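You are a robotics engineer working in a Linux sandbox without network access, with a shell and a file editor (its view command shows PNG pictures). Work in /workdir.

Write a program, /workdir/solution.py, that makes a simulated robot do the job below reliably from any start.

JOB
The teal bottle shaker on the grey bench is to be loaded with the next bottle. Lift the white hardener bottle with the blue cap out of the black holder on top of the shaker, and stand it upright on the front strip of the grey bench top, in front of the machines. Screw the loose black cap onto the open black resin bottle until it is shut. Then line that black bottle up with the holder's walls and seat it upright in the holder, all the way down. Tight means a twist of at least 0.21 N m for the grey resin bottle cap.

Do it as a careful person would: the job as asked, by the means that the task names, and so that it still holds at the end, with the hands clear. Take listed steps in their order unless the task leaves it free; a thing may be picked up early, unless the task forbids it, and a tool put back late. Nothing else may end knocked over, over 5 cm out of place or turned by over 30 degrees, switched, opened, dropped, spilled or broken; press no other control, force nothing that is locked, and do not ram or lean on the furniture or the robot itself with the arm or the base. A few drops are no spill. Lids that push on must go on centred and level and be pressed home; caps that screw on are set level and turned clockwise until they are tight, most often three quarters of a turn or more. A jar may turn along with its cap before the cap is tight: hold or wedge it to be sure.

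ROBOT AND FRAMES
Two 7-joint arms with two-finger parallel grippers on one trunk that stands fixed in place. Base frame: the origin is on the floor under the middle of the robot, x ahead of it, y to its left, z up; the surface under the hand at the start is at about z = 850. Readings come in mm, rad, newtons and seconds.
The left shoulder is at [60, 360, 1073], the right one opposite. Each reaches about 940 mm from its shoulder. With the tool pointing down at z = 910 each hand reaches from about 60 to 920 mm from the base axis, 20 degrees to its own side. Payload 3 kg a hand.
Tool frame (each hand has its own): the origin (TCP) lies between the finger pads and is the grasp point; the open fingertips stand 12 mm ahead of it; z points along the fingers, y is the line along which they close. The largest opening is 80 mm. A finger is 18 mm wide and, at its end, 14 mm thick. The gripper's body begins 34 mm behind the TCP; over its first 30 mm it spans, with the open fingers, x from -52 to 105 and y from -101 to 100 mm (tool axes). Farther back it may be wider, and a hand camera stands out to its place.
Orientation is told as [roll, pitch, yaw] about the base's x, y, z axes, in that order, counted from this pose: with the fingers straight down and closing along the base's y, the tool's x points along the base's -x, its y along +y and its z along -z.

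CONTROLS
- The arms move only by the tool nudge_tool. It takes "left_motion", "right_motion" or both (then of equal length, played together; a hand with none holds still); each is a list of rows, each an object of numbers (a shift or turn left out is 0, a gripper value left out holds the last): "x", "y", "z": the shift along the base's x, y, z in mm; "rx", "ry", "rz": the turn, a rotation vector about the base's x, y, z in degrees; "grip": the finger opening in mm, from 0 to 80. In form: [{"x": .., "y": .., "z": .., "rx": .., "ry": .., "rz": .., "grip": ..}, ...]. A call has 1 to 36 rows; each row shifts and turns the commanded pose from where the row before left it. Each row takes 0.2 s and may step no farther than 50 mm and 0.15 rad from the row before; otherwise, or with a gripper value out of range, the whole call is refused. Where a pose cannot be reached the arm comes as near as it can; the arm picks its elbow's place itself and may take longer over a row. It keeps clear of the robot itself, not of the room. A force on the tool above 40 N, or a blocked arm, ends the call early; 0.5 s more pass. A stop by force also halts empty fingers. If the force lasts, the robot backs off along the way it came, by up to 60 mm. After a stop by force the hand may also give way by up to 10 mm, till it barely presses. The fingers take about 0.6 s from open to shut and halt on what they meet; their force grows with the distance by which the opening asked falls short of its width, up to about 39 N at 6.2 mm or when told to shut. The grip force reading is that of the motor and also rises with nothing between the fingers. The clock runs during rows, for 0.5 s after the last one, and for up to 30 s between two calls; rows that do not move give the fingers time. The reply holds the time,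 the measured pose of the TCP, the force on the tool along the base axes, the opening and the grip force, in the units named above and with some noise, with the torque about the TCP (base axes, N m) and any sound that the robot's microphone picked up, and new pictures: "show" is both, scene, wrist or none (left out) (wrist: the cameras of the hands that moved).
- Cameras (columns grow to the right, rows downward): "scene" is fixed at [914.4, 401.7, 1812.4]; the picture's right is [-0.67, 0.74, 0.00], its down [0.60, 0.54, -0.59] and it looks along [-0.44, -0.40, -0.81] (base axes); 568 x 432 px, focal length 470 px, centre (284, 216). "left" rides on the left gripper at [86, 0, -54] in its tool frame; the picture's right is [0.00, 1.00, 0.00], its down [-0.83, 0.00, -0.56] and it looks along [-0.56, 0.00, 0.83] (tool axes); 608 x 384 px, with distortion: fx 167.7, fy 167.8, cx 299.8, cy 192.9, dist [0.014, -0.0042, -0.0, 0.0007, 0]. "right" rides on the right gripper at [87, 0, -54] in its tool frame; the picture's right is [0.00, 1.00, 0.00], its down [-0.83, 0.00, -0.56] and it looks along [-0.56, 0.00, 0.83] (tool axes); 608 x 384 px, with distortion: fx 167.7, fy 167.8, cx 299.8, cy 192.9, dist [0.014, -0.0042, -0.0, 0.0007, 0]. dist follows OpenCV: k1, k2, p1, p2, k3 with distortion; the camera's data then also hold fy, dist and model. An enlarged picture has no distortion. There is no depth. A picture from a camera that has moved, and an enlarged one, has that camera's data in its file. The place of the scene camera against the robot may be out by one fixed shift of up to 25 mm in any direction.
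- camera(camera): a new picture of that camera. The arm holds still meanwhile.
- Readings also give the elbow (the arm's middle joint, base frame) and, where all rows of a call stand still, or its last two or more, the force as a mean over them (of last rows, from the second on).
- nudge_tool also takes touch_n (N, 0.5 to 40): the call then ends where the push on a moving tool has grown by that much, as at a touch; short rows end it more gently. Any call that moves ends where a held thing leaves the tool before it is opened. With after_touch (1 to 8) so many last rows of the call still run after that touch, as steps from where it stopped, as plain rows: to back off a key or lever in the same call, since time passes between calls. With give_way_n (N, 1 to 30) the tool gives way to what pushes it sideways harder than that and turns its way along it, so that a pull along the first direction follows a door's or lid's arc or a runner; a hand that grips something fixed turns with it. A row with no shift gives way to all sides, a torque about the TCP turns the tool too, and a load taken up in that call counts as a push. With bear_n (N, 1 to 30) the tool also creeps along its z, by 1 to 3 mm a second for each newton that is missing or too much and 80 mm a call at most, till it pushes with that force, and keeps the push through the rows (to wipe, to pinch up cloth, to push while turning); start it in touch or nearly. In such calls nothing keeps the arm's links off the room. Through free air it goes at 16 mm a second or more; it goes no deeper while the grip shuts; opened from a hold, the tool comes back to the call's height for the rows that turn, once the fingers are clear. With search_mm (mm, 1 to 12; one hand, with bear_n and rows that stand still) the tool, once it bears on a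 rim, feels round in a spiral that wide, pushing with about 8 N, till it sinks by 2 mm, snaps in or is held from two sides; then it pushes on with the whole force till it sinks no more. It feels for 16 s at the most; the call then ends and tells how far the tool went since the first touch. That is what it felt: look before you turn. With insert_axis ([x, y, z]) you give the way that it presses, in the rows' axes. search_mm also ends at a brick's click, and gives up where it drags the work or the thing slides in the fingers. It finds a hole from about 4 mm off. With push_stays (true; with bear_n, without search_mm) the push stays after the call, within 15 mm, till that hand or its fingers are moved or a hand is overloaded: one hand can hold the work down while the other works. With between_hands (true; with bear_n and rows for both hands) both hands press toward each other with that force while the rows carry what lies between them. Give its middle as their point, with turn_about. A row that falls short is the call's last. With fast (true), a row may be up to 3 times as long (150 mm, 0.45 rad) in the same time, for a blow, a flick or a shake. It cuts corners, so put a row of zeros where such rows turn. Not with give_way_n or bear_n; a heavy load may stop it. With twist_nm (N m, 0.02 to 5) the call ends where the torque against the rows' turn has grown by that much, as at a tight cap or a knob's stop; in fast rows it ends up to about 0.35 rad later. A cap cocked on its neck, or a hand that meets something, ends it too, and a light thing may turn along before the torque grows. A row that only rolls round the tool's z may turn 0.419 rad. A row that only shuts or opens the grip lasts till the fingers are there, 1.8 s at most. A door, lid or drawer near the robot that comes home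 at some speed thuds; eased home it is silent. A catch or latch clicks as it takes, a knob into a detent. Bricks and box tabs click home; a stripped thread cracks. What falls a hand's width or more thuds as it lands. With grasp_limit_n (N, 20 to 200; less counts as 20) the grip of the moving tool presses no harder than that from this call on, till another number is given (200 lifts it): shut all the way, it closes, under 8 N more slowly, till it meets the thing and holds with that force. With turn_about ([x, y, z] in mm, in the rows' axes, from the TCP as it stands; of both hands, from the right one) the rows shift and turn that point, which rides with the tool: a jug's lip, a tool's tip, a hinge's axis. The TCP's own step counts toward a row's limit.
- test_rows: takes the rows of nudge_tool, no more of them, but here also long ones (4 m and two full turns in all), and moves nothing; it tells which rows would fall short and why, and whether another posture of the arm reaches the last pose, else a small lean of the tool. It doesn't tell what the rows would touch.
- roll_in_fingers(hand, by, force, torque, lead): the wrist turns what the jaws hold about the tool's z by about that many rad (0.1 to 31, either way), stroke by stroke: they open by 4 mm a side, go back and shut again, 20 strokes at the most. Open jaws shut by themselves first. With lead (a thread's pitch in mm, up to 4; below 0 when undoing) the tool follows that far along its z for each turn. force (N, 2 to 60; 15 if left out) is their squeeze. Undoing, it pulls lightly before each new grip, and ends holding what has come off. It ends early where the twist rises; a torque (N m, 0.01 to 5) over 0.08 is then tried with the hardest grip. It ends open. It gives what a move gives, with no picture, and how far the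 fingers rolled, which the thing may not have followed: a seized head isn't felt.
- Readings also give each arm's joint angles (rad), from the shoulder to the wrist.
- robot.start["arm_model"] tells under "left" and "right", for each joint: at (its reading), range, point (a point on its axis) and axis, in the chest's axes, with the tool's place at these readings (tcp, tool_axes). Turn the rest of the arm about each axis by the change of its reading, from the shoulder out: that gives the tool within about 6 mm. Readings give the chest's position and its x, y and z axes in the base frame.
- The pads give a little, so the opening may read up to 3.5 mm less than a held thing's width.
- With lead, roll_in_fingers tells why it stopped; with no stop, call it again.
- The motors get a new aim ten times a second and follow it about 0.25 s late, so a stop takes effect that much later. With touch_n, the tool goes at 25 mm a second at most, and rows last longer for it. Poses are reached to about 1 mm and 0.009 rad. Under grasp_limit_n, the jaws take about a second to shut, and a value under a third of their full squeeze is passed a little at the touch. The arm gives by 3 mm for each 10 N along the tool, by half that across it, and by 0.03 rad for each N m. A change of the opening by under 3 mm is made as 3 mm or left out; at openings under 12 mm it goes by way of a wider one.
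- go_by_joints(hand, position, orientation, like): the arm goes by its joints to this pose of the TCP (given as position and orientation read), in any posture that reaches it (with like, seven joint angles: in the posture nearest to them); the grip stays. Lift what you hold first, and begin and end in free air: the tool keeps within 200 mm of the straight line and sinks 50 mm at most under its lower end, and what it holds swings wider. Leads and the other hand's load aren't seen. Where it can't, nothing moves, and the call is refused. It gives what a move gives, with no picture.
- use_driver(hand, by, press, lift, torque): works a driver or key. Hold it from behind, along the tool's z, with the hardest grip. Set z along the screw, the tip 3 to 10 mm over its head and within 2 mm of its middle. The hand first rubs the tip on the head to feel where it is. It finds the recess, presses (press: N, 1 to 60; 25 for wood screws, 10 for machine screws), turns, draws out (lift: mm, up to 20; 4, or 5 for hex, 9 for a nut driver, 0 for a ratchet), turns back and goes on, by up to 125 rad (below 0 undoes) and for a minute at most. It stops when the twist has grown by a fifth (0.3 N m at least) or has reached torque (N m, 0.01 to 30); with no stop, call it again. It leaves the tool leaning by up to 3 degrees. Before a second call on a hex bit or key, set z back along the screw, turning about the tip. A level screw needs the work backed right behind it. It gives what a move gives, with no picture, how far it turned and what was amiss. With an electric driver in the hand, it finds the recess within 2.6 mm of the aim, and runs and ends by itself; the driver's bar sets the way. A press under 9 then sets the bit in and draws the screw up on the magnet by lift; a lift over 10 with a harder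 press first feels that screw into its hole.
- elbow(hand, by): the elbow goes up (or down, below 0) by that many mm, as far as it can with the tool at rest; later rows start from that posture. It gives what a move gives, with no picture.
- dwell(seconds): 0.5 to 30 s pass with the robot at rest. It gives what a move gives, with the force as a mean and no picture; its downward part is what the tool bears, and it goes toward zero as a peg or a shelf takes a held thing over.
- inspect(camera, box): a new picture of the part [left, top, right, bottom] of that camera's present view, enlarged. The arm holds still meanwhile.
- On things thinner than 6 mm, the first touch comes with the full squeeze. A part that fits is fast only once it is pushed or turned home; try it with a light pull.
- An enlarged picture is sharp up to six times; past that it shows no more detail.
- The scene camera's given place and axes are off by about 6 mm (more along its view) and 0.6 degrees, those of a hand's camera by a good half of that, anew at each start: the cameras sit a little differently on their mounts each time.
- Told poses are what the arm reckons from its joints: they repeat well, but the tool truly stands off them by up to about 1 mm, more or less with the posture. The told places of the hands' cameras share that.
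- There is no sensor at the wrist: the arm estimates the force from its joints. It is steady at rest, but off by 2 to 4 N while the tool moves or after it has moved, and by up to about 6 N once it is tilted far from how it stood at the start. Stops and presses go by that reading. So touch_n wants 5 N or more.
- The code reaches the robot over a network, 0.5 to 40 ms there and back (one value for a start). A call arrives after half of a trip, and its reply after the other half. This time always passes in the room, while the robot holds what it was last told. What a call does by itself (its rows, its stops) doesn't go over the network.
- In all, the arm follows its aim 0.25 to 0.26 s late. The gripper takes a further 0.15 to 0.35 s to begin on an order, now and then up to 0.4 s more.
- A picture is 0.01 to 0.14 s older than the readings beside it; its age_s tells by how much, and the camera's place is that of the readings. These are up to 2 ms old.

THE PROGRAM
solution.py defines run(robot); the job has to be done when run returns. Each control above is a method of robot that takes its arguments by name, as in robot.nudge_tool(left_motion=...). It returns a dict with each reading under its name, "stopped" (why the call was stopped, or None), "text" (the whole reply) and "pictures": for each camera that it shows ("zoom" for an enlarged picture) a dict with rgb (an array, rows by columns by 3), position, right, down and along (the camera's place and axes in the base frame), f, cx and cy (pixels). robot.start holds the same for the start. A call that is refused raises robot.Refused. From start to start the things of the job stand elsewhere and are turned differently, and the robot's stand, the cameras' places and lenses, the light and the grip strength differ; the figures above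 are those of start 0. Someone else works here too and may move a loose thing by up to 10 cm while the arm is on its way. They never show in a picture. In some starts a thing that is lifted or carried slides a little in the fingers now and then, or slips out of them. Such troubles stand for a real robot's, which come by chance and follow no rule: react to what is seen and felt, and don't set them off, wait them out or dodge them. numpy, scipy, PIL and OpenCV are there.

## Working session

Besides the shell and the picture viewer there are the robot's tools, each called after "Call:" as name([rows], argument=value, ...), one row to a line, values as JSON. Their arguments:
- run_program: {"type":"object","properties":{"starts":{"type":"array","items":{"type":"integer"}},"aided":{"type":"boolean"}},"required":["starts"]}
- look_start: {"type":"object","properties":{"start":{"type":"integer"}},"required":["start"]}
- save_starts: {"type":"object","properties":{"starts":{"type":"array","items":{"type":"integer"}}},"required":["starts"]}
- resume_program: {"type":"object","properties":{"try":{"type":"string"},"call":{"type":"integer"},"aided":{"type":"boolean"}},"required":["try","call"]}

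Start 0 reads:
time_s: 0.0
left_position: [475.9, 93.1, 1214.2]
left_orientation: [0.0, 0.0, 0.0]
left_contact_force: [0.0, 0.0, 0.0]
left_wrist_torque: [0.0, 0.0, 0.0]
left_grip_width: 80.1
left_grasp_force: 0.0
left_joint angles: [0.428, -0.215, 0.127, 1.939, 0.028, 1.415, 0.546]
left_elbow: [67.0, 345.2, 1399.0]
right_position: [501.2, -311.9, 1233.8]
right_orientation: [0.002, 0.0, -0.002]
right_contact_force: [0.0, 0.0, 0.0]
right_wrist_torque: [0.0, 0.0, 0.0]
right_grip_width: 80.1
right_grasp_force: 0.0
right_joint angles: [0.01, -0.363, 0.08, 2.033, 0.03, 1.47, 0.084]
right_elbow: [25.0, -354.0, 1398.0]
chest position: [0.0, 0.1, 1072.9]
chest axes: [[1.0, 0.0, 0.0], [0.0, 1.0, 0.0], [0.0, 0.0, 1.0]]
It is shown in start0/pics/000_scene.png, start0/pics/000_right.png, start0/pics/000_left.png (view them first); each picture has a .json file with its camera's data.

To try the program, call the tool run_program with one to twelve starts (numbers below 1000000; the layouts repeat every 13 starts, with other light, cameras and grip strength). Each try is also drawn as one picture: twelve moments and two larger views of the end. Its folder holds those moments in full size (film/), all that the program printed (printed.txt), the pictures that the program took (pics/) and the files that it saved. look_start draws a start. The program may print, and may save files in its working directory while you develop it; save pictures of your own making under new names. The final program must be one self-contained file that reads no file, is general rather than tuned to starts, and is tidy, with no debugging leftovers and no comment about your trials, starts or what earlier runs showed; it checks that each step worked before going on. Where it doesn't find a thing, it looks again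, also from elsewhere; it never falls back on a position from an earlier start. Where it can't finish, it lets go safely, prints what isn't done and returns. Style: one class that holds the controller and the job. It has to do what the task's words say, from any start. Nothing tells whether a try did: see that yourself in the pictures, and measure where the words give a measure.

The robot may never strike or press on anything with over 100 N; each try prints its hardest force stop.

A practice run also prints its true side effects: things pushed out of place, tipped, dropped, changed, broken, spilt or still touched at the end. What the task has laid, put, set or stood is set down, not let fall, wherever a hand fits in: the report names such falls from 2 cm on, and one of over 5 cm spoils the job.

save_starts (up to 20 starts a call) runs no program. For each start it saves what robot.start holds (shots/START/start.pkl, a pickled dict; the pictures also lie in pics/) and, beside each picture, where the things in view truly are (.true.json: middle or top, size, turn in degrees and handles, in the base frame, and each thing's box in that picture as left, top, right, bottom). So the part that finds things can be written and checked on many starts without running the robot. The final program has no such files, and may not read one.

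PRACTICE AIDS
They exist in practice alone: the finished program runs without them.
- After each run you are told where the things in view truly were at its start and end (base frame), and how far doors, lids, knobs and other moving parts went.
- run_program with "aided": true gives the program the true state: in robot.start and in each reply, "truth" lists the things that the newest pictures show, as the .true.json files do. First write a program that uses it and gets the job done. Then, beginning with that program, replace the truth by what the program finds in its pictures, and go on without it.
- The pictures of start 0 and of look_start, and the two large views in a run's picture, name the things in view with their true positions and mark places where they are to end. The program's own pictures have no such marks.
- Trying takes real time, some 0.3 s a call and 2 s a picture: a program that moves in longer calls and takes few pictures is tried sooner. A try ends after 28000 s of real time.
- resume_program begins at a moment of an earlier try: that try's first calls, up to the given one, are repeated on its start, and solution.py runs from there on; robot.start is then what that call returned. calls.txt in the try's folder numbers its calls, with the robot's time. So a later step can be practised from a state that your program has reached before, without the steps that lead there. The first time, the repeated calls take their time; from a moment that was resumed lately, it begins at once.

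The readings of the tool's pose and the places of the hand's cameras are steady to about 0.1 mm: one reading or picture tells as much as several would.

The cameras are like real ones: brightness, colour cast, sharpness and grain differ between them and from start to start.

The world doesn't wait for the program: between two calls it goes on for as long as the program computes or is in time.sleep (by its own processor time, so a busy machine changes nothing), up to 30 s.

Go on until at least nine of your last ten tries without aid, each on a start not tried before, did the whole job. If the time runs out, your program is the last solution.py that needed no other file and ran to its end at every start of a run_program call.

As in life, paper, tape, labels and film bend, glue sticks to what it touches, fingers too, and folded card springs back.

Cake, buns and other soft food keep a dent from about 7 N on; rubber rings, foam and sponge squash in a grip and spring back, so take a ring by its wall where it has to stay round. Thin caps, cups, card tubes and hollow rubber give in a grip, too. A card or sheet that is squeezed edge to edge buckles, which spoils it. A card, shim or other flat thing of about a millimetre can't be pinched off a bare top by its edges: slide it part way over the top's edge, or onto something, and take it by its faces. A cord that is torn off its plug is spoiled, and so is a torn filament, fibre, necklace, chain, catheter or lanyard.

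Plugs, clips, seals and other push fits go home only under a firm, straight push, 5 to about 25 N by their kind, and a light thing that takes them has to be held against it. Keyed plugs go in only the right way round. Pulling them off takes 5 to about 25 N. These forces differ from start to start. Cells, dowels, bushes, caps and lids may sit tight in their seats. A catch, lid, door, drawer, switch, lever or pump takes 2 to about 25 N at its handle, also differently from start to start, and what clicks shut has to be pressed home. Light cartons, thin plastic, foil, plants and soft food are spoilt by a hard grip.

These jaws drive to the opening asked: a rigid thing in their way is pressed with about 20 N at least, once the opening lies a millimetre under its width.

```bash
cd /workdir; ls -laR . | head -50; for f in start0/pics/*.json; do echo $f; cat $f; echo; done; nproc; free -g; python3 -c "import cv2, scipy, numpy, sys; print(cv2.__version__, scipy.__version__, numpy.__version__, sys.version)"; pip list 2>/dev/null
```

```text
.:
total 16
drwxr-xr-x  4 agent agent 4096 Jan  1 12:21 .
drwxr-xr-x 22 root  root  4096 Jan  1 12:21 ..
drwxr-xr-x  2 agent agent 4096 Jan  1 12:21 pics
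drwxr-xr-x  3 agent agent 4096 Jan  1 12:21 start0

./pics:
total 8
drwxr-xr-x 2 agent agent 4096 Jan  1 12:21 .
drwxr-xr-x 4 agent agent 4096 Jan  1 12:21 ..

./start0:
total 12
drwxr-xr-x 3 agent agent 4096 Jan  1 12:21 .
drwxr-xr-x 4 agent agent 4096 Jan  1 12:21 ..
drwxr-xr-x 2 agent agent 4096 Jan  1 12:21 pics

./start0/pics:
total 1080
drwxr-xr-x 2 agent agent   4096 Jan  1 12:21 .
drwxr-xr-x 3 agent agent   4096 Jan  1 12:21 ..
-rw-r--r-- 1 agent agent    268 Jan  1  1970 000_left.json
-rw-r--r-- 1 agent agent 345803 Jan  1  1970 000_left.png
-rw-r--r-- 1 agent agent    263 Jan  1  1970 000_right.json
-rw-r--r-- 1 agent agent 318389 Jan  1  1970 000_right.png
-rw-r--r-- 1 agent agent    195 Jan  1  1970 000_scene.json
-rw-r--r-- 1 agent agent 416311 Jan  1  1970 000_scene.png
start0/pics/000_left.json
{"position": [389.6, 93.2, 1267.9], "right": [0.0004, 1.0, -0.0008], "down": [0.8273, 0.0001, 0.5617], "along": [0.5617, -0.0009, -0.8273], "f": 167.7, "cx": 299.8, "cy": 192.9, "fy": 167.8, "dist": [0.014, -0.0042, -0.0, 0.0007, 0], "model": "radial", "age_s": 0.124}
start0/pics/000_right.json
{"position": [414.9, -312.0, 1287.5], "right": [0.001, 1.0, 0.0008], "down": [0.827, -0.0012, 0.5622], "along": [0.5622, 0.0, -0.827], "f": 167.7, "cx": 299.8, "cy": 192.9, "fy": 167.8, "dist": [0.014, -0.0042, -0.0, 0.0007, 0], "model": "radial", "age_s": 0.108}
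start0/pics/000_scene.json
{"position": [914.4, 401.7, 1812.4], "right": [-0.6701, 0.7423, 0.0], "down": [0.5996, 0.5413, -0.5895], "along": [-0.4376, -0.395, -0.8077], "f": 469.9, "cx": 284.0, "cy": 216.0, "age_s": 0.122}
2
               total        used        free      shared  buff/cache   available
Mem:               3           0           3           0           0           3
Swap:              0           0           0
4.12.0 1.16.1 2.3.5 3.13.15 (main, Aug  5 2026, 12:25:43) [GCC 15.3.0]
```

View /workdir/start0/pics/000_scene.png

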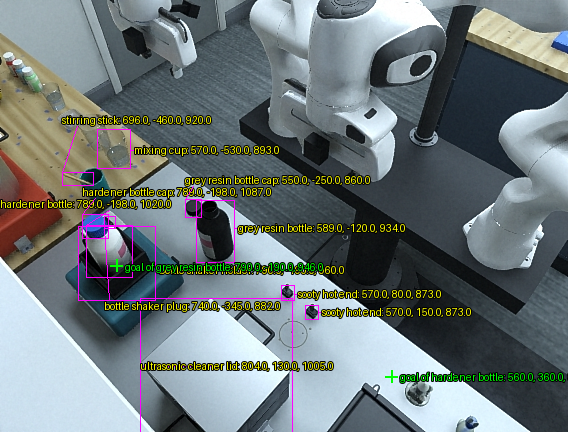

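View /workdir/start0/pics/000_right.png

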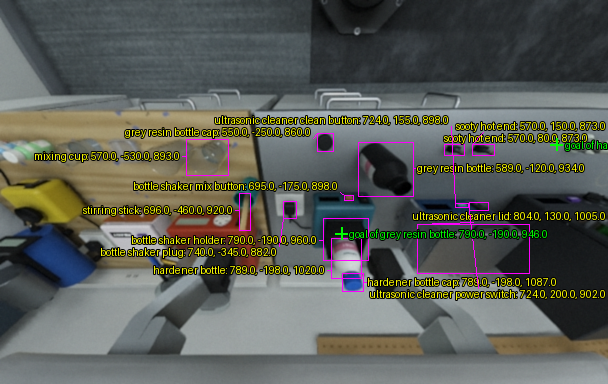

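View /workdir/start0/pics/000_left.png

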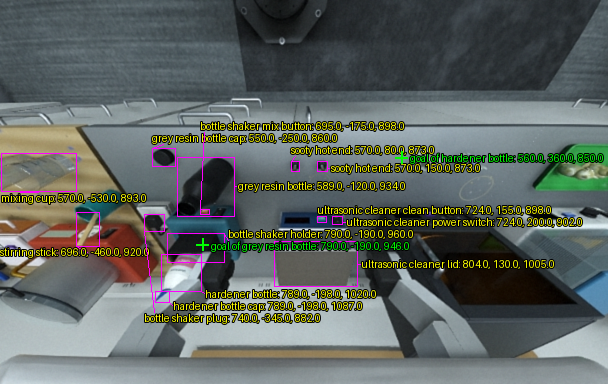

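Call:
save_starts(starts=[0,1,2,3,4,5,6,7,8,9,10,11,12])

```text
shots/0: start.pkl, pics/000_scene.true.json, pics/000_right.true.json, pics/000_left.true.json
shots/1: start.pkl, pics/000_scene.true.json, pics/000_right.true.json, pics/000_left.true.json
shots/2: start.pkl, pics/000_scene.true.json, pics/000_right.true.json, pics/000_left.true.json
shots/3: start.pkl, pics/000_scene.true.json, pics/000_right.true.json, pics/000_left.true.json
shots/4: start.pkl, pics/000_scene.true.json, pics/000_right.true.json, pics/000_left.true.json
shots/5: start.pkl, pics/000_scene.true.json, pics/000_right.true.json, pics/000_left.true.json
shots/6: start.pkl, pics/000_scene.true.json, pics/000_right.true.json, pics/000_left.true.json
shots/7: start.pkl, pics/000_scene.true.json, pics/000_right.true.json, pics/000_left.true.json
shots/8: start.pkl, pics/000_scene.true.json, pics/000_right.true.json, pics/000_left.true.json
shots/9: start.pkl, pics/000_scene.true.json, pics/000_right.true.json, pics/000_left.true.json
shots/10: start.pkl, pics/000_scene.true.json, pics/000_right.true.json, pics/000_left.true.json
shots/11: start.pkl, pics/000_scene.true.json, pics/000_right.true.json, pics/000_left.true.json
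shots/12: start.pkl, pics/000_scene.true.json, pics/000_right.true.json, pics/000_left.true.json
```

```bash
cd /workdir; ls -R shots | head -40; cat shots/0/pics/*scene*.true.json
```

```text
shots:
0
1
10
11
12
2
3
4
5
6
7
8
9

shots/0:
pics
start.pkl

shots/0/pics:
000_left.json
000_left.png
000_left.true.json
000_right.json
000_right.png
000_right.true.json
000_scene.json
000_scene.png
000_scene.true.json

shots/1:
pics
start.pkl

shots/1/pics:
000_left.json
000_left.png
000_left.true.json
000_right.json
000_right.png
{"time_s": 0.0, "things": [{"name": "hardener bottle", "centre": [789.0, -198.0, 1020.0], "size": [64.0, 64.0, 148.0], "yaw": -97.0, "tilt": 0, "foot_top_z": [946.0, 1094.0], "box": [86, 225, 132, 277]}, {"name": "resin bench front edge", "top": [560.0, 360.0, 850.0], "size": [1400.0, 140.0], "yaw": -90.0}, {"name": "grey resin bottle", "centre": [589.0, -120.0, 934.0], "size": [72.0, 72.0, 168.0], "yaw": 54.0, "tilt": 0, "foot_top_z": [850.0, 1018.0], "box": [196, 200, 234, 262]}, {"name": "bottle shaker holder well", "top": [790.0, -190.0, 946.0], "size": [84.0, 84.0], "yaw": -90.0}, {"name": "hardener bottle cap", "centre": [789.0, -198.0, 1087.0], "size": [40.0, 40.0, 20.0], "yaw": -97.0, "tilt": 0, "foot_top_z": [1077.0, 1097.0], "box": [82, 214, 108, 238]}, {"name": "sooty hot end", "centre": [570.0, 80.0, 873.0], "size": [20.0, 14.0, 47.0], "yaw": -90.0, "tilt": 0, "foot_top_z": [850.0, 897.0], "box": [281, 285, 294, 300]}, {"name": "sooty hot end", "centre": [570.0, 150.0, 873.0], "size": [20.0, 14.0, 47.0], "yaw": -90.0, "tilt": 0, "foot_top_z": [850.0, 897.0], "box": [305, 305, 318, 319]}, {"name": "grey resin bottle cap", "centre": [550.0, -250.0, 860.0], "size": [40.0, 40.0, 20.0], "yaw": 90.0, "tilt": 0, "foot_top_z": [850.0, 870.0], "box":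 [185, 199, 201, 217]}, {"name": "ultrasonic cleaner lid", "centre": [804.0, 130.0, 1005.0], "handles": [[701.0, 130.0, 1005.0]], "moves": "turns", "axis": [0.0, 1.0, 0.0], "pivot": [893.0, 130.0, 1005.0], "now": -0.0, "shut_open": [0.0, 95.0], "box": [140, 298, 292, 432]}, {"name": "stirring stick", "centre": [696.0, -460.0, 920.0], "size": [14.0, 4.0, 150.0], "yaw": 90.0, "tilt": 29, "foot_top_z": [854.0, 987.0], "box": [62, 172, 93, 185]}, {"name": "ultrasonic cleaner clean button", "centre": [724.0, 155.0, 898.0], "handles": [[722.0, 155.0, 898.0]], "moves": "slides", "axis": [1.0, 0.0, 0.0], "now": -0.0, "shut_open": [0.0, 3.0]}, {"name": "bottle shaker mix button", "centre": [695.0, -175.0, 898.0], "handles": [[693.0, -175.0, 898.0]], "moves": "slides", "axis": [1.0, 0.0, 0.0], "now": -0.0, "shut_open": [0.0, 3.0]}, {"name": "ultrasonic cleaner power switch", "centre": [724.0, 200.0, 902.0], "handles": [[720.0, 200.0, 914.0]], "moves": "turns", "axis": [0.0, 1.0, 0.0], "pivot": [725.0, 200.0, 902.0], "now": -7.0, "shut_open": [-7.0, 7.0]}, {"name": "mixing cup", "centre": [570.0, -530.0, 893.0], "size": [68.0, 65.0, 85.0], "yaw": -110.0, "tilt": 0, "foot_top_z": [850.0, 935.0], "box": [97, 129, 130, 168]}, {"name": "bottle shaker holder", "centre": [790.0, -190.0, 960.0], "moves": "slides", "axis": [0.0, -1.0, 0.0], "now": -0.0, "shut_open": [-8.0, 8.0], "box": [78, 226, 155, 300]}, {"name": "bottle shaker plug", "centre": [740.0, -345.0, 882.0], "size": [36.0, 40.0, 43.0], "yaw": 90.0, "tilt": 0, "foot_top_z": [860.0, 903.0], "box": [104, 216, 115, 228]}]}
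```

```bash
cd /workdir; cat > summ.py <<'E'
import json,glob,pickle
for s in range(13):
    seen={}
    for c in ['scene','left','right']:
        for t in json.load(open(f'shots/{s}/pics/000_{c}.true.json'))['things']:
            k=(t['name'],tuple(t.get('centre',t.get('top'))))
            seen.setdefault(k,[t,[]])[1].append(c[0])
    d=pickle.load(open(f'shots/{s}/start.pkl','rb'))
    print('---',s,d['left_position'],d['right_position'],d['chest position'], d['pictures']['scene']['position'])
    for k,(t,c) in sorted(seen.items()):
        if any(w in k[0] for w in ['button','switch','stick']): continue
        print('  ',k[0],k[1],t.get('size'),t.get('yaw'),''.join(c))
E
python3 summ.py
python3 - <<'E'
import pickle
d=pickle.load(open('/workdir/shots/0/start.pkl','rb'))
for k,v in d.items():
    if k!='pictures': print(k,v)
for c,p in d['pictures'].items(): print(c,{k:(v if k!='rgb' else v.shape) for k,v in p.items()})
E
```

```text
--- 0 [475.9, 93.1, 1214.2] [501.2, -311.9, 1233.8] [0.0, 0.1, 1072.9] [ 914.4  401.7 1812.4]
   bottle shaker holder (790.0, -190.0, 960.0) None None slr
   bottle shaker holder well (790.0, -190.0, 946.0) [84.0, 84.0] -90.0 slr
   bottle shaker plug (740.0, -345.0, 882.0) [36.0, 40.0, 43.0] 90.0 slr
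   grey resin bottle (589.0, -120.0, 934.0) [72.0, 72.0, 168.0] 54.0 slr
   grey resin bottle cap (550.0, -250.0, 860.0) [40.0, 40.0, 20.0] 90.0 slr
   hardener bottle (789.0, -198.0, 1020.0) [64.0, 64.0, 148.0] -97.0 slr
   hardener bottle cap (789.0, -198.0, 1087.0) [40.0, 40.0, 20.0] -97.0 slr
   mixing cup (570.0, -530.0, 893.0) [68.0, 65.0, 85.0] -110.0 slr
   resin bench front edge (560.0, 360.0, 850.0) [1400.0, 140.0] -90.0 slr
   sooty hot end (570.0, 80.0, 873.0) [20.0, 14.0, 47.0] -90.0 slr
   sooty hot end (570.0, 150.0, 873.0) [20.0, 14.0, 47.0] -90.0 slr
   ultrasonic cleaner lid (804.0, 130.0, 1005.0) None None slr
--- 1 [529.2, 145.4, 1171.6] [567.5, -273.8, 1195.0] [0.2, -0.2, 1072.8] [  970.4 -1047.4  1382.5]
   bottle shaker holder (840.0, -190.0, 960.0) None None slr
   bottle shaker plug (790.0, -345.0, 882.0) [36.0, 40.0, 43.0] 90.0 slr
   grey resin bottle (631.0, -104.0, 934.0) [72.0, 72.0, 168.0] 169.0 slr
   grey resin bottle cap (600.0, -250.0, 860.0) [40.0, 40.0, 20.0] 90.0 slr
   hardener bottle (840.0, -190.0, 1020.0) [64.0, 64.0, 148.0] 90.0 slr
   hardener bottle cap (840.0, -190.0, 1087.0) [40.0, 40.0, 20.0] 90.0 slr
   resin bench front edge (610.0, 360.0, 850.0) [1400.0, 140.0] -90.0 slr
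   sooty hot end (620.0, 80.0, 873.0) [20.0, 14.0, 47.0] -90.0 slr
   sooty hot end (620.0, 150.0, 873.0) [20.0, 14.0, 47.0] -90.0 slr
   stirrer pot (730.0, -460.0, 890.0) [60.0, 60.0, 80.0] 90.0 slr
   ultrasonic cleaner lid (854.0, 130.0, 1005.0) None None slr
--- 2 [523.3, 132.0, 1265.0] [489.6, -311.8, 1207.3] [-0.1, 0.0, 1073.1] [ 371.1  831.3 1390.7]
   bottle shaker holder (790.0, -190.0, 960.0) None None slr
   bottle shaker plug (740.0, -345.0, 882.0) [36.0, 40.0, 43.0] 90.0 slr
   grey resin bottle (565.0, -104.0, 934.0) [72.0, 72.0, 168.0] -26.0 slr
   grey resin bottle cap (550.0, -250.0, 860.0) [40.0, 40.0, 20.0] 90.0 slr
   hardener bottle (790.0, -190.0, 1020.0) [64.0, 64.0, 148.0] 90.0 slr
   hardener bottle cap (790.0, -190.0, 1087.0) [40.0, 40.0, 20.0] 90.0 slr
   mixing cup (570.0, -530.0, 893.0) [68.0, 65.0, 85.0] -110.0 slr
   resin bench front edge (560.0, 360.0, 850.0) [1400.0, 140.0] -90.0 slr
   sooty hot end (570.0, 80.0, 873.0) [20.0, 14.0, 47.0] -90.0 slr
   sooty hot end (570.0, 150.0, 873.0) [20.0, 14.0, 47.0] -90.0 slr
   stirrer pot (680.0, -460.0, 890.0) [60.0, 60.0, 80.0] 90.0 slr
   ultrasonic cleaner lid (804.0, 130.0, 1005.0) None None slr
--- 3 [558.5, 105.3, 1191.7] [444.7, -299.0, 1189.2] [-0.0, -0.1, 1073.0] [ 329.5  829.8 1412.8]
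   bottle shaker holder (740.0, -190.0, 960.0) None None slr
   bottle shaker plug (690.0, -345.0, 882.0) [36.0, 40.0, 43.0] 90.0 slr
   grey resin bottle (517.0, -115.0, 934.0) [72.0, 72.0, 168.0] 100.0 slr
   grey resin bottle cap (500.0, -250.0, 860.0) [40.0, 40.0, 20.0] 90.0 slr
   hardener bottle (740.0, -190.0, 1020.0) [64.0, 64.0, 148.0] 90.0 slr
   hardener bottle cap (740.0, -190.0, 1087.0) [40.0, 40.0, 20.0] 90.0 slr
   mixing cup (520.0, -530.0, 893.0) [68.0, 65.0, 85.0] -110.0 slr
   resin bench front edge (510.0, 360.0, 850.0) [1400.0, 140.0] -90.0 slr
   sooty hot end (520.0, 80.0, 873.0) [20.0, 14.0, 47.0] -90.0 slr
   sooty hot end (520.0, 150.0, 873.0) [20.0, 14.0, 47.0] -90.0 slr
   ultrasonic cleaner lid (754.0, 130.0, 1005.0) None None slr
--- 4 [628.4, 220.8, 1223.6] [495.7, -268.8, 1270.5] [0.0, -0.1, 1072.9] [ -23.8 -937.2 1367.8]
   bottle shaker holder (790.0, -190.0, 960.0) None None slr
   bottle shaker holder well (790.0, -190.0, 946.0) [84.0, 84.0] -90.0 slr
   curing chamber door (712.0, 466.0, 1044.0) None None slr
   grey resin bottle (564.0, -86.0, 934.0) [72.0, 72.0, 168.0] -156.0 slr
   grey resin bottle cap (550.0, -250.0, 860.0) [40.0, 40.0, 20.0] 90.0 slr
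   hardener bottle (790.0, -190.0, 1020.0) [64.0, 64.0, 148.0] 90.0 slr
   hardener bottle cap (790.0, -190.0, 1087.0) [40.0, 40.0, 20.0] 90.0 slr
   resin bench front edge (560.0, 360.0, 850.0) [1400.0, 140.0] -90.0 slr
   sooty hot end (570.0, 80.0, 873.0) [20.0, 14.0, 47.0] -90.0 slr
   sooty hot end (570.0, 150.0, 873.0) [20.0, 14.0, 47.0] -90.0 slr
   ultrasonic cleaner lid (804.0, 130.0, 1005.0) None None slr
   washed resin castle (560.0, 410.0, 882.0) [49.0, 49.0, 65.0] -90.0 slr
--- 5 [556.2, 62.8, 1243.6] [521.1, -331.6, 1243.2] [0.0, 0.0, 1072.9] [  908.3 -1133.9  2168.9]
   bottle shaker holder (790.0, -240.0, 960.0) None None slr
   bottle shaker holder well (790.0, -240.0, 946.0) [84.0, 84.0] -90.0 slr
   bottle shaker plug (740.0, -395.0, 882.0) [36.0, 40.0, 43.0] 90.0 slr
   grey resin bottle (554.0, -168.0, 934.0) [72.0, 72.0, 168.0] 165.0 slr
   grey resin bottle cap (550.0, -300.0, 860.0) [40.0, 40.0, 20.0] 90.0 slr
   hardener bottle (792.0, -234.0, 1020.0) [64.0, 64.0, 148.0] -165.0 slr
   hardener bottle cap (792.0, -234.0, 1087.0) [40.0, 40.0, 20.0] -165.0 slr
   resin bench front edge (560.0, 310.0, 850.0) [1400.0, 140.0] -90.0 slr
   sooty hot end (570.0, 30.0, 873.0) [20.0, 14.0, 47.0] -90.0 slr
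   sooty hot end (570.0, 100.0, 873.0) [20.0, 14.0, 47.0] -90.0 slr
   ultrasonic cleaner lid (804.0, 80.0, 1005.0) None None slr
--- 6 [520.0, 138.2, 1196.9] [519.5, -303.1, 1273.9] [-0.0, -0.0, 1073.1] [ 675.2  841.9 1418.5]
   curing chamber door (762.0, 466.0, 1044.0) None None slr
   grey resin bottle (640.0, -98.0, 934.0) [72.0, 72.0, 168.0] 62.0 slr
   grey resin bottle cap (600.0, -250.0, 860.0) [40.0, 40.0, 20.0] 90.0 slr
   hardener bottle (840.0, -190.0, 1020.0) [64.0, 64.0, 148.0] 90.0 slr
   hardener bottle cap (840.0, -190.0, 1087.0) [40.0, 40.0, 20.0] 90.0 slr
   resin bench front edge (610.0, 360.0, 850.0) [1400.0, 140.0] -90.0 slr
   sooty hot end (620.0, 80.0, 873.0) [20.0, 14.0, 47.0] -90.0 slr
   sooty hot end (620.0, 150.0, 873.0) [20.0, 14.0, 47.0] -90.0 slr
   ultrasonic cleaner lid (854.0, 130.0, 1005.0) None None slr
   washed resin castle (610.0, 410.0, 882.0) [49.0, 49.0, 65.0] -90.0 slr
--- 7 [544.7, 103.3, 1190.7] [578.4, -340.6, 1178.1] [-0.1, 0.1, 1073.0] [ 174.4 -698.1 1439.5]
   bottle shaker holder (740.0, -190.0, 960.0) None None slr
   bottle shaker plug (690.0, -345.0, 882.0) [36.0, 40.0, 43.0] 90.0 slr
   grey resin bottle (533.0, -105.0, 934.0) [72.0, 72.0, 168.0] -131.0 slr
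   grey resin bottle cap (500.0, -250.0, 860.0) [40.0, 40.0, 20.0] 90.0 slr
   hardener bottle (740.0, -190.0, 1020.0) [64.0, 64.0, 148.0] 90.0 slr
   hardener bottle cap (740.0, -190.0, 1087.0) [40.0, 40.0, 20.0] 90.0 slr
   resin bench front edge (510.0, 360.0, 850.0) [1400.0, 140.0] -90.0 slr
   sooty hot end (520.0, 80.0, 873.0) [20.0, 14.0, 47.0] -90.0 slr
   sooty hot end (520.0, 150.0, 873.0) [20.0, 14.0, 47.0] -90.0 slr
   stirrer pot (630.0, -460.0, 890.0) [60.0, 60.0, 80.0] 90.0 slr
   ultrasonic cleaner lid (754.0, 130.0, 1005.0) None None slr
--- 8 [589.4, 141.1, 1199.8] [542.6, -280.4, 1191.9] [0.0, 0.1, 1072.9] [ 469.6  874.8 1340.4]
   bottle shaker holder (740.0, -190.0, 960.0) None None slr
   bottle shaker plug (690.0, -345.0, 882.0) [36.0, 40.0, 43.0] 90.0 slr
   grey resin bottle (532.0, -93.0, 934.0) [72.0, 72.0, 168.0] 99.0 slr
   grey resin bottle cap (500.0, -250.0, 860.0) [40.0, 40.0, 20.0] 90.0 slr
   hardener bottle (740.0, -190.0, 1020.0) [64.0, 64.0, 148.0] 90.0 slr
   hardener bottle cap (740.0, -190.0, 1087.0) [40.0, 40.0, 20.0] 90.0 slr
   resin bench front edge (510.0, 360.0, 850.0) [1400.0, 140.0] -90.0 slr
   sooty hot end (520.0, 80.0, 873.0) [20.0, 14.0, 47.0] -90.0 slr
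   sooty hot end (520.0, 150.0, 873.0) [20.0, 14.0, 47.0] -90.0 slr
   stirrer pot (630.0, -460.0, 890.0) [60.0, 60.0, 80.0] 90.0 slr
   ultrasonic cleaner lid (754.0, 130.0, 1005.0) None None slr
--- 9 [618.8, 176.2, 1179.1] [532.3, -280.2, 1190.9] [-0.1, -0.0, 1073.0] [ 191.9 -705.4 1256.9]
   bottle shaker holder (740.0, -190.0, 960.0) None None slr
   bottle shaker holder well (740.0, -190.0, 946.0) [84.0, 84.0] -90.0 slr
   curing chamber door (662.0, 466.0, 1044.0) None None slr
   grey resin bottle (514.0, -119.0, 934.0) [72.0, 72.0, 168.0] 30.0 slr
   grey resin bottle cap (500.0, -250.0, 860.0) [40.0, 40.0, 20.0] 90.0 slr
   hardener bottle (740.0, -190.0, 1020.0) [64.0, 64.0, 148.0] 90.0 slr
   hardener bottle cap (740.0, -190.0, 1087.0) [40.0, 40.0, 20.0] 90.0 slr
   resin bench front edge (510.0, 360.0, 850.0) [1400.0, 140.0] -90.0 slr
   sooty hot end (520.0, 80.0, 873.0) [20.0, 14.0, 47.0] -90.0 slr
   sooty hot end (520.0, 150.0, 873.0) [20.0, 14.0, 47.0] -90.0 slr
   ultrasonic cleaner lid (754.0, 130.0, 1005.0) None None slr
--- 10 [470.0, 121.0, 1266.0] [519.1, -331.4, 1275.6] [-0.0, 0.1, 1072.9] [ 463.7 1408.1 1940.1]
   grey resin bottle (616.0, -84.0, 934.0) [72.0, 72.0, 168.0] 171.0 slr
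   grey resin bottle cap (600.0, -250.0, 860.0) [40.0, 40.0, 20.0] 90.0 slr
   hardener bottle (840.0, -190.0, 1020.0) [64.0, 64.0, 148.0] 90.0 slr
   hardener bottle cap (840.0, -190.0, 1087.0) [40.0, 40.0, 20.0] 90.0 slr
   mixing cup (620.0, -530.0, 893.0) [68.0, 65.0, 85.0] -110.0 slr
   resin bench front edge (610.0, 360.0, 850.0) [1400.0, 140.0] -90.0 slr
   sooty hot end (620.0, 80.0, 873.0) [20.0, 14.0, 47.0] -90.0 slr
   sooty hot end (620.0, 150.0, 873.0) [20.0, 14.0, 47.0] -90.0 slr
--- 11 [578.8, 78.7, 1237.3] [538.8, -317.9, 1220.0] [-0.1, 0.1, 1073.1] [ 785.3 -900.1 1856.5]
   bottle shaker holder (840.0, -240.0, 960.0) None None slr
   bottle shaker holder well (840.0, -240.0, 946.0) [84.0, 84.0] -90.0 slr
   bottle shaker plug (790.0, -395.0, 882.0) [36.0, 40.0, 43.0] 90.0 slr
   grey resin bottle (608.0, -156.0, 934.0) [72.0, 72.0, 168.0] -88.0 slr
   grey resin bottle cap (600.0, -300.0, 860.0) [40.0, 40.0, 20.0] 90.0 slr
   hardener bottle (835.0, -236.0, 1020.0) [64.0, 64.0, 148.0] 173.0 slr
   hardener bottle cap (835.0, -236.0, 1087.0) [40.0, 40.0, 20.0] 173.0 slr
   resin bench front edge (610.0, 310.0, 850.0) [1400.0, 140.0] -90.0 slr
   sooty hot end (620.0, 30.0, 873.0) [20.0, 14.0, 47.0] -90.0 slr
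   sooty hot end (620.0, 100.0, 873.0) [20.0, 14.0, 47.0] -90.0 slr
   ultrasonic cleaner lid (854.0, 80.0, 1005.0) None None slr
--- 12 [572.4, 196.0, 1240.3] [476.6, -261.1, 1173.3] [-0.1, -0.1, 1073.0] [-108.7 -855.5 1428.2]
   bottle shaker plug (740.0, -295.0, 882.0) [36.0, 40.0, 43.0] 90.0 slr
   grey resin bottle (562.0, -35.0, 934.0) [72.0, 72.0, 168.0] 48.0 slr
   grey resin bottle cap (550.0, -200.0, 860.0) [40.0, 40.0, 20.0] 90.0 slr
   hardener bottle (790.0, -140.0, 1020.0) [64.0, 64.0, 148.0] 90.0 slr
   hardener bottle cap (790.0, -140.0, 1087.0) [40.0, 40.0, 20.0] 90.0 slr
   mixing cup (570.0, -480.0, 893.0) [68.0, 65.0, 85.0] -110.0 slr
   resin bench front edge (560.0, 410.0, 850.0) [1400.0, 140.0] -90.0 slr
   sooty hot end (570.0, 130.0, 873.0) [20.0, 14.0, 47.0] -90.0 slr
   sooty hot end (570.0, 200.0, 873.0) [20.0, 14.0, 47.0] -90.0 slr
   stirrer pot (680.0, -410.0, 890.0) [60.0, 60.0, 80.0] 90.0 slr
   ultrasonic cleaner lid (804.0, 180.0, 1005.0) None None slr
stopped None
text time_s: 0.0
left_position: [475.9, 93.1, 1214.2]
left_orientation: [0.0, 0.0, 0.0]
left_contact_force: [0.0, 0.0, 0.0]
left_wrist_torque: [0.0, 0.0, 0.0]
left_grip_width: 80.1
left_grasp_force: 0.0
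left_joint angles: [0.428, -0.215, 0.127, 1.939, 0.028, 1.415, 0.546]
left_elbow: [67.0, 345.2, 1399.0]
right_position: [501.2, -311.9, 1233.8]
right_orientation: [0.002, 0.0, -0.002]
right_contact_force: [0.0, 0.0, 0.0]
right_wrist_torque: [0.0, 0.0, 0.0]
right_grip_width: 80.1
right_grasp_force: 0.0
right_joint angles: [0.01, -0.363, 0.08, 2.033, 0.03, 1.47, 0.084]
right_elbow: [25.0, -354.0, 1398.0]
chest position: [0.0, 0.1, 1072.9]
chest axes: [[1.0, 0.0, 0.0], [0.0, 1.0, 0.0], [0.0, 0.0, 1.0]]
time_s 0.0
left_position [475.9, 93.1, 1214.2]
left_orientation [0.0, 0.0, 0.0]
left_contact_force [0.0, 0.0, 0.0]
left_wrist_torque [0.0, 0.0, 0.0]
left_grip_width 80.1
left_grasp_force 0.0
left_joint angles [0.428, -0.215, 0.127, 1.939, 0.028, 1.415, 0.546]
left_elbow [67.0, 345.2, 1399.0]
right_position [501.2, -311.9, 1233.8]
right_orientation [0.002, 0.0, -0.002]
right_contact_force [0.0, 0.0, 0.0]
right_wrist_torque [0.0, 0.0, 0.0]
right_grip_width 80.1
right_grasp_force 0.0
right_joint angles [0.01, -0.363, 0.08, 2.033, 0.03, 1.47, 0.084]
right_elbow [25.0, -354.0, 1398.0]
chest position [0.0, 0.1, 1072.9]
chest axes [[1.0, 0.0, 0.0], [0.0, 1.0, 0.0], [0.0, 0.0, 1.0]]
arm_model {'left': {'at': [0.42743, -0.2145, 0.12741, 1.93958, 0.02827, 1.41511, 0.54699], 'range': [[-2.86234, 2.86234], [-1.72788, 1.72788], [-2.86234, 2.86234], [0.10472, 3.03687], [-2.86234, 2.86234], [-0.57596, 3.12414], [-3.64774, 2.07694]], 'point': [[60.0, 360.0, 0.0], [60.0, 360.0, 0.0], [-1.2, 387.9, 308.8], [67.2, 345.2, 326.2], [400.8, 139.1, 348.0], [400.8, 139.1, 348.0], [475.9, 93.3, 241.0]], 'axis': [[0.0, 0.0, -1.0], [0.4145, 0.9101, 0.0], [0.1938, -0.0883, -0.9771], [0.524, 0.8513, 0.027], [-0.8434, 0.5143, 0.1552], [0.5205, 0.8539, -0.001], [0.0007, 0.0007, 1.0]], 'slides': [False, False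, False, False, False, False, False], 'tcp': [475.8, 93.2, 141.0], 'tool_axes': [[-1.0, 0.0004, 0.0007], [0.0004, 1.0, -0.0007], [-0.0007, -0.0007, -1.0]]}, 'right': {'at': [0.01065, -0.3625, 0.07976, 2.03331, 0.02932, 1.46992, 0.08343], 'range': [[-2.86234, 2.86234], [-1.72788, 1.72788], [-2.86234, 2.86234], [0.10472, 3.03687], [-2.86234, 2.86234], [-0.57596, 3.12414], [-3.64774, 2.07694]], 'point': [[60.0, -360.0, 0.0], [60.0, -360.0, 0.0], [-52.0, -361.2, 295.5], [24.8, -353.8, 324.6], [413.6, -319.3, 367.9], [413.6, -319.3, 367.9], [501.3, -312.0, 260.9]], 'axis': [[0.0, 0.0, 1.0], [-0.0107, 0.9999, 0.0], [-0.3545, -0.0038, 0.935], [-0.0852, 0.996, -0.0282], [0.9915, 0.0819, -0.1009], [-0.0822, 0.9966, 0.001], [-0.0004, 0.001, -1.0]], 'slides': [False, False, False, False, False, False, False], 'tcp': [501.3, -311.9, 160.9], 'tool_axes': [[-1.0, 0.001, 0.0004], [0.001, 1.0, 0.001], [-0.0004, 0.001, -1.0]]}}
scene {'position': array([ 914.4,  401.7, 1812.4]), 'right': array([-0.6701,  0.7423,  0.    ]), 'down': array([ 0.5996,  0.5413, -0.5895]), 'along': array([-0.4376, -0.395 , -0.8077]), 'f': 469.9, 'cx': 284.0, 'cy': 216.0, 'age_s': 0.122, 'rgb': (432, 568, 3)}
right {'position': array([ 414.9, -312. , 1287.5]), 'right': array([1.e-03, 1.e+00, 8.e-04]), 'down': array([ 0.827 , -0.0012,  0.5622]), 'along': array([ 0.5622,  0.    , -0.827 ]), 'f': 167.7, 'cx': 299.8, 'cy': 192.9, 'fy': 167.8, 'dist': array([ 0.014 , -0.0042, -0.    ,  0.0007,  0.    ]), 'model': 'radial', 'age_s': 0.108, 'rgb': (384, 608, 3)}
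left {'position': array([ 389.6,   93.2, 1267.9]), 'right': array([ 4.e-04,  1.e+00, -8.e-04]), 'down': array([8.273e-01, 1.000e-04, 5.617e-01]), 'along': array([ 0.5617, -0.0009, -0.8273]), 'f': 167.7, 'cx': 299.8, 'cy': 192.9, 'fy': 167.8, 'dist': array([ 0.014 , -0.0042, -0.    ,  0.0007,  0.    ]), 'model': 'radial', 'age_s': 0.124, 'rgb': (384, 608, 3)}
```

```bash
cd /workdir; mkdir -p v; python3 - <<'E'
import pickle,numpy as np,cv2
ims={c:[] for c in ['scene','left','right']}
for s in range(13):
    d=pickle.load(open(f'shots/{s}/start.pkl','rb'))
    for c in ims:
        im=d['pictures'][c]['rgb'][:,:,::-1].copy()
        cv2.putText(im,str(s),(5,25),0,0.9,(0,255,255),2)
        ims[c].append(im)
for c in ims:
    L=ims[c]
    for k in range(2):
        a=L[k*6+1:k*6+7]
        cv2.imwrite(f'v/{c}{k}.png',np.vstack([np.hstack(a[:3]),np.hstack(a[3:6])]))
E
```

```text
(no output)
```

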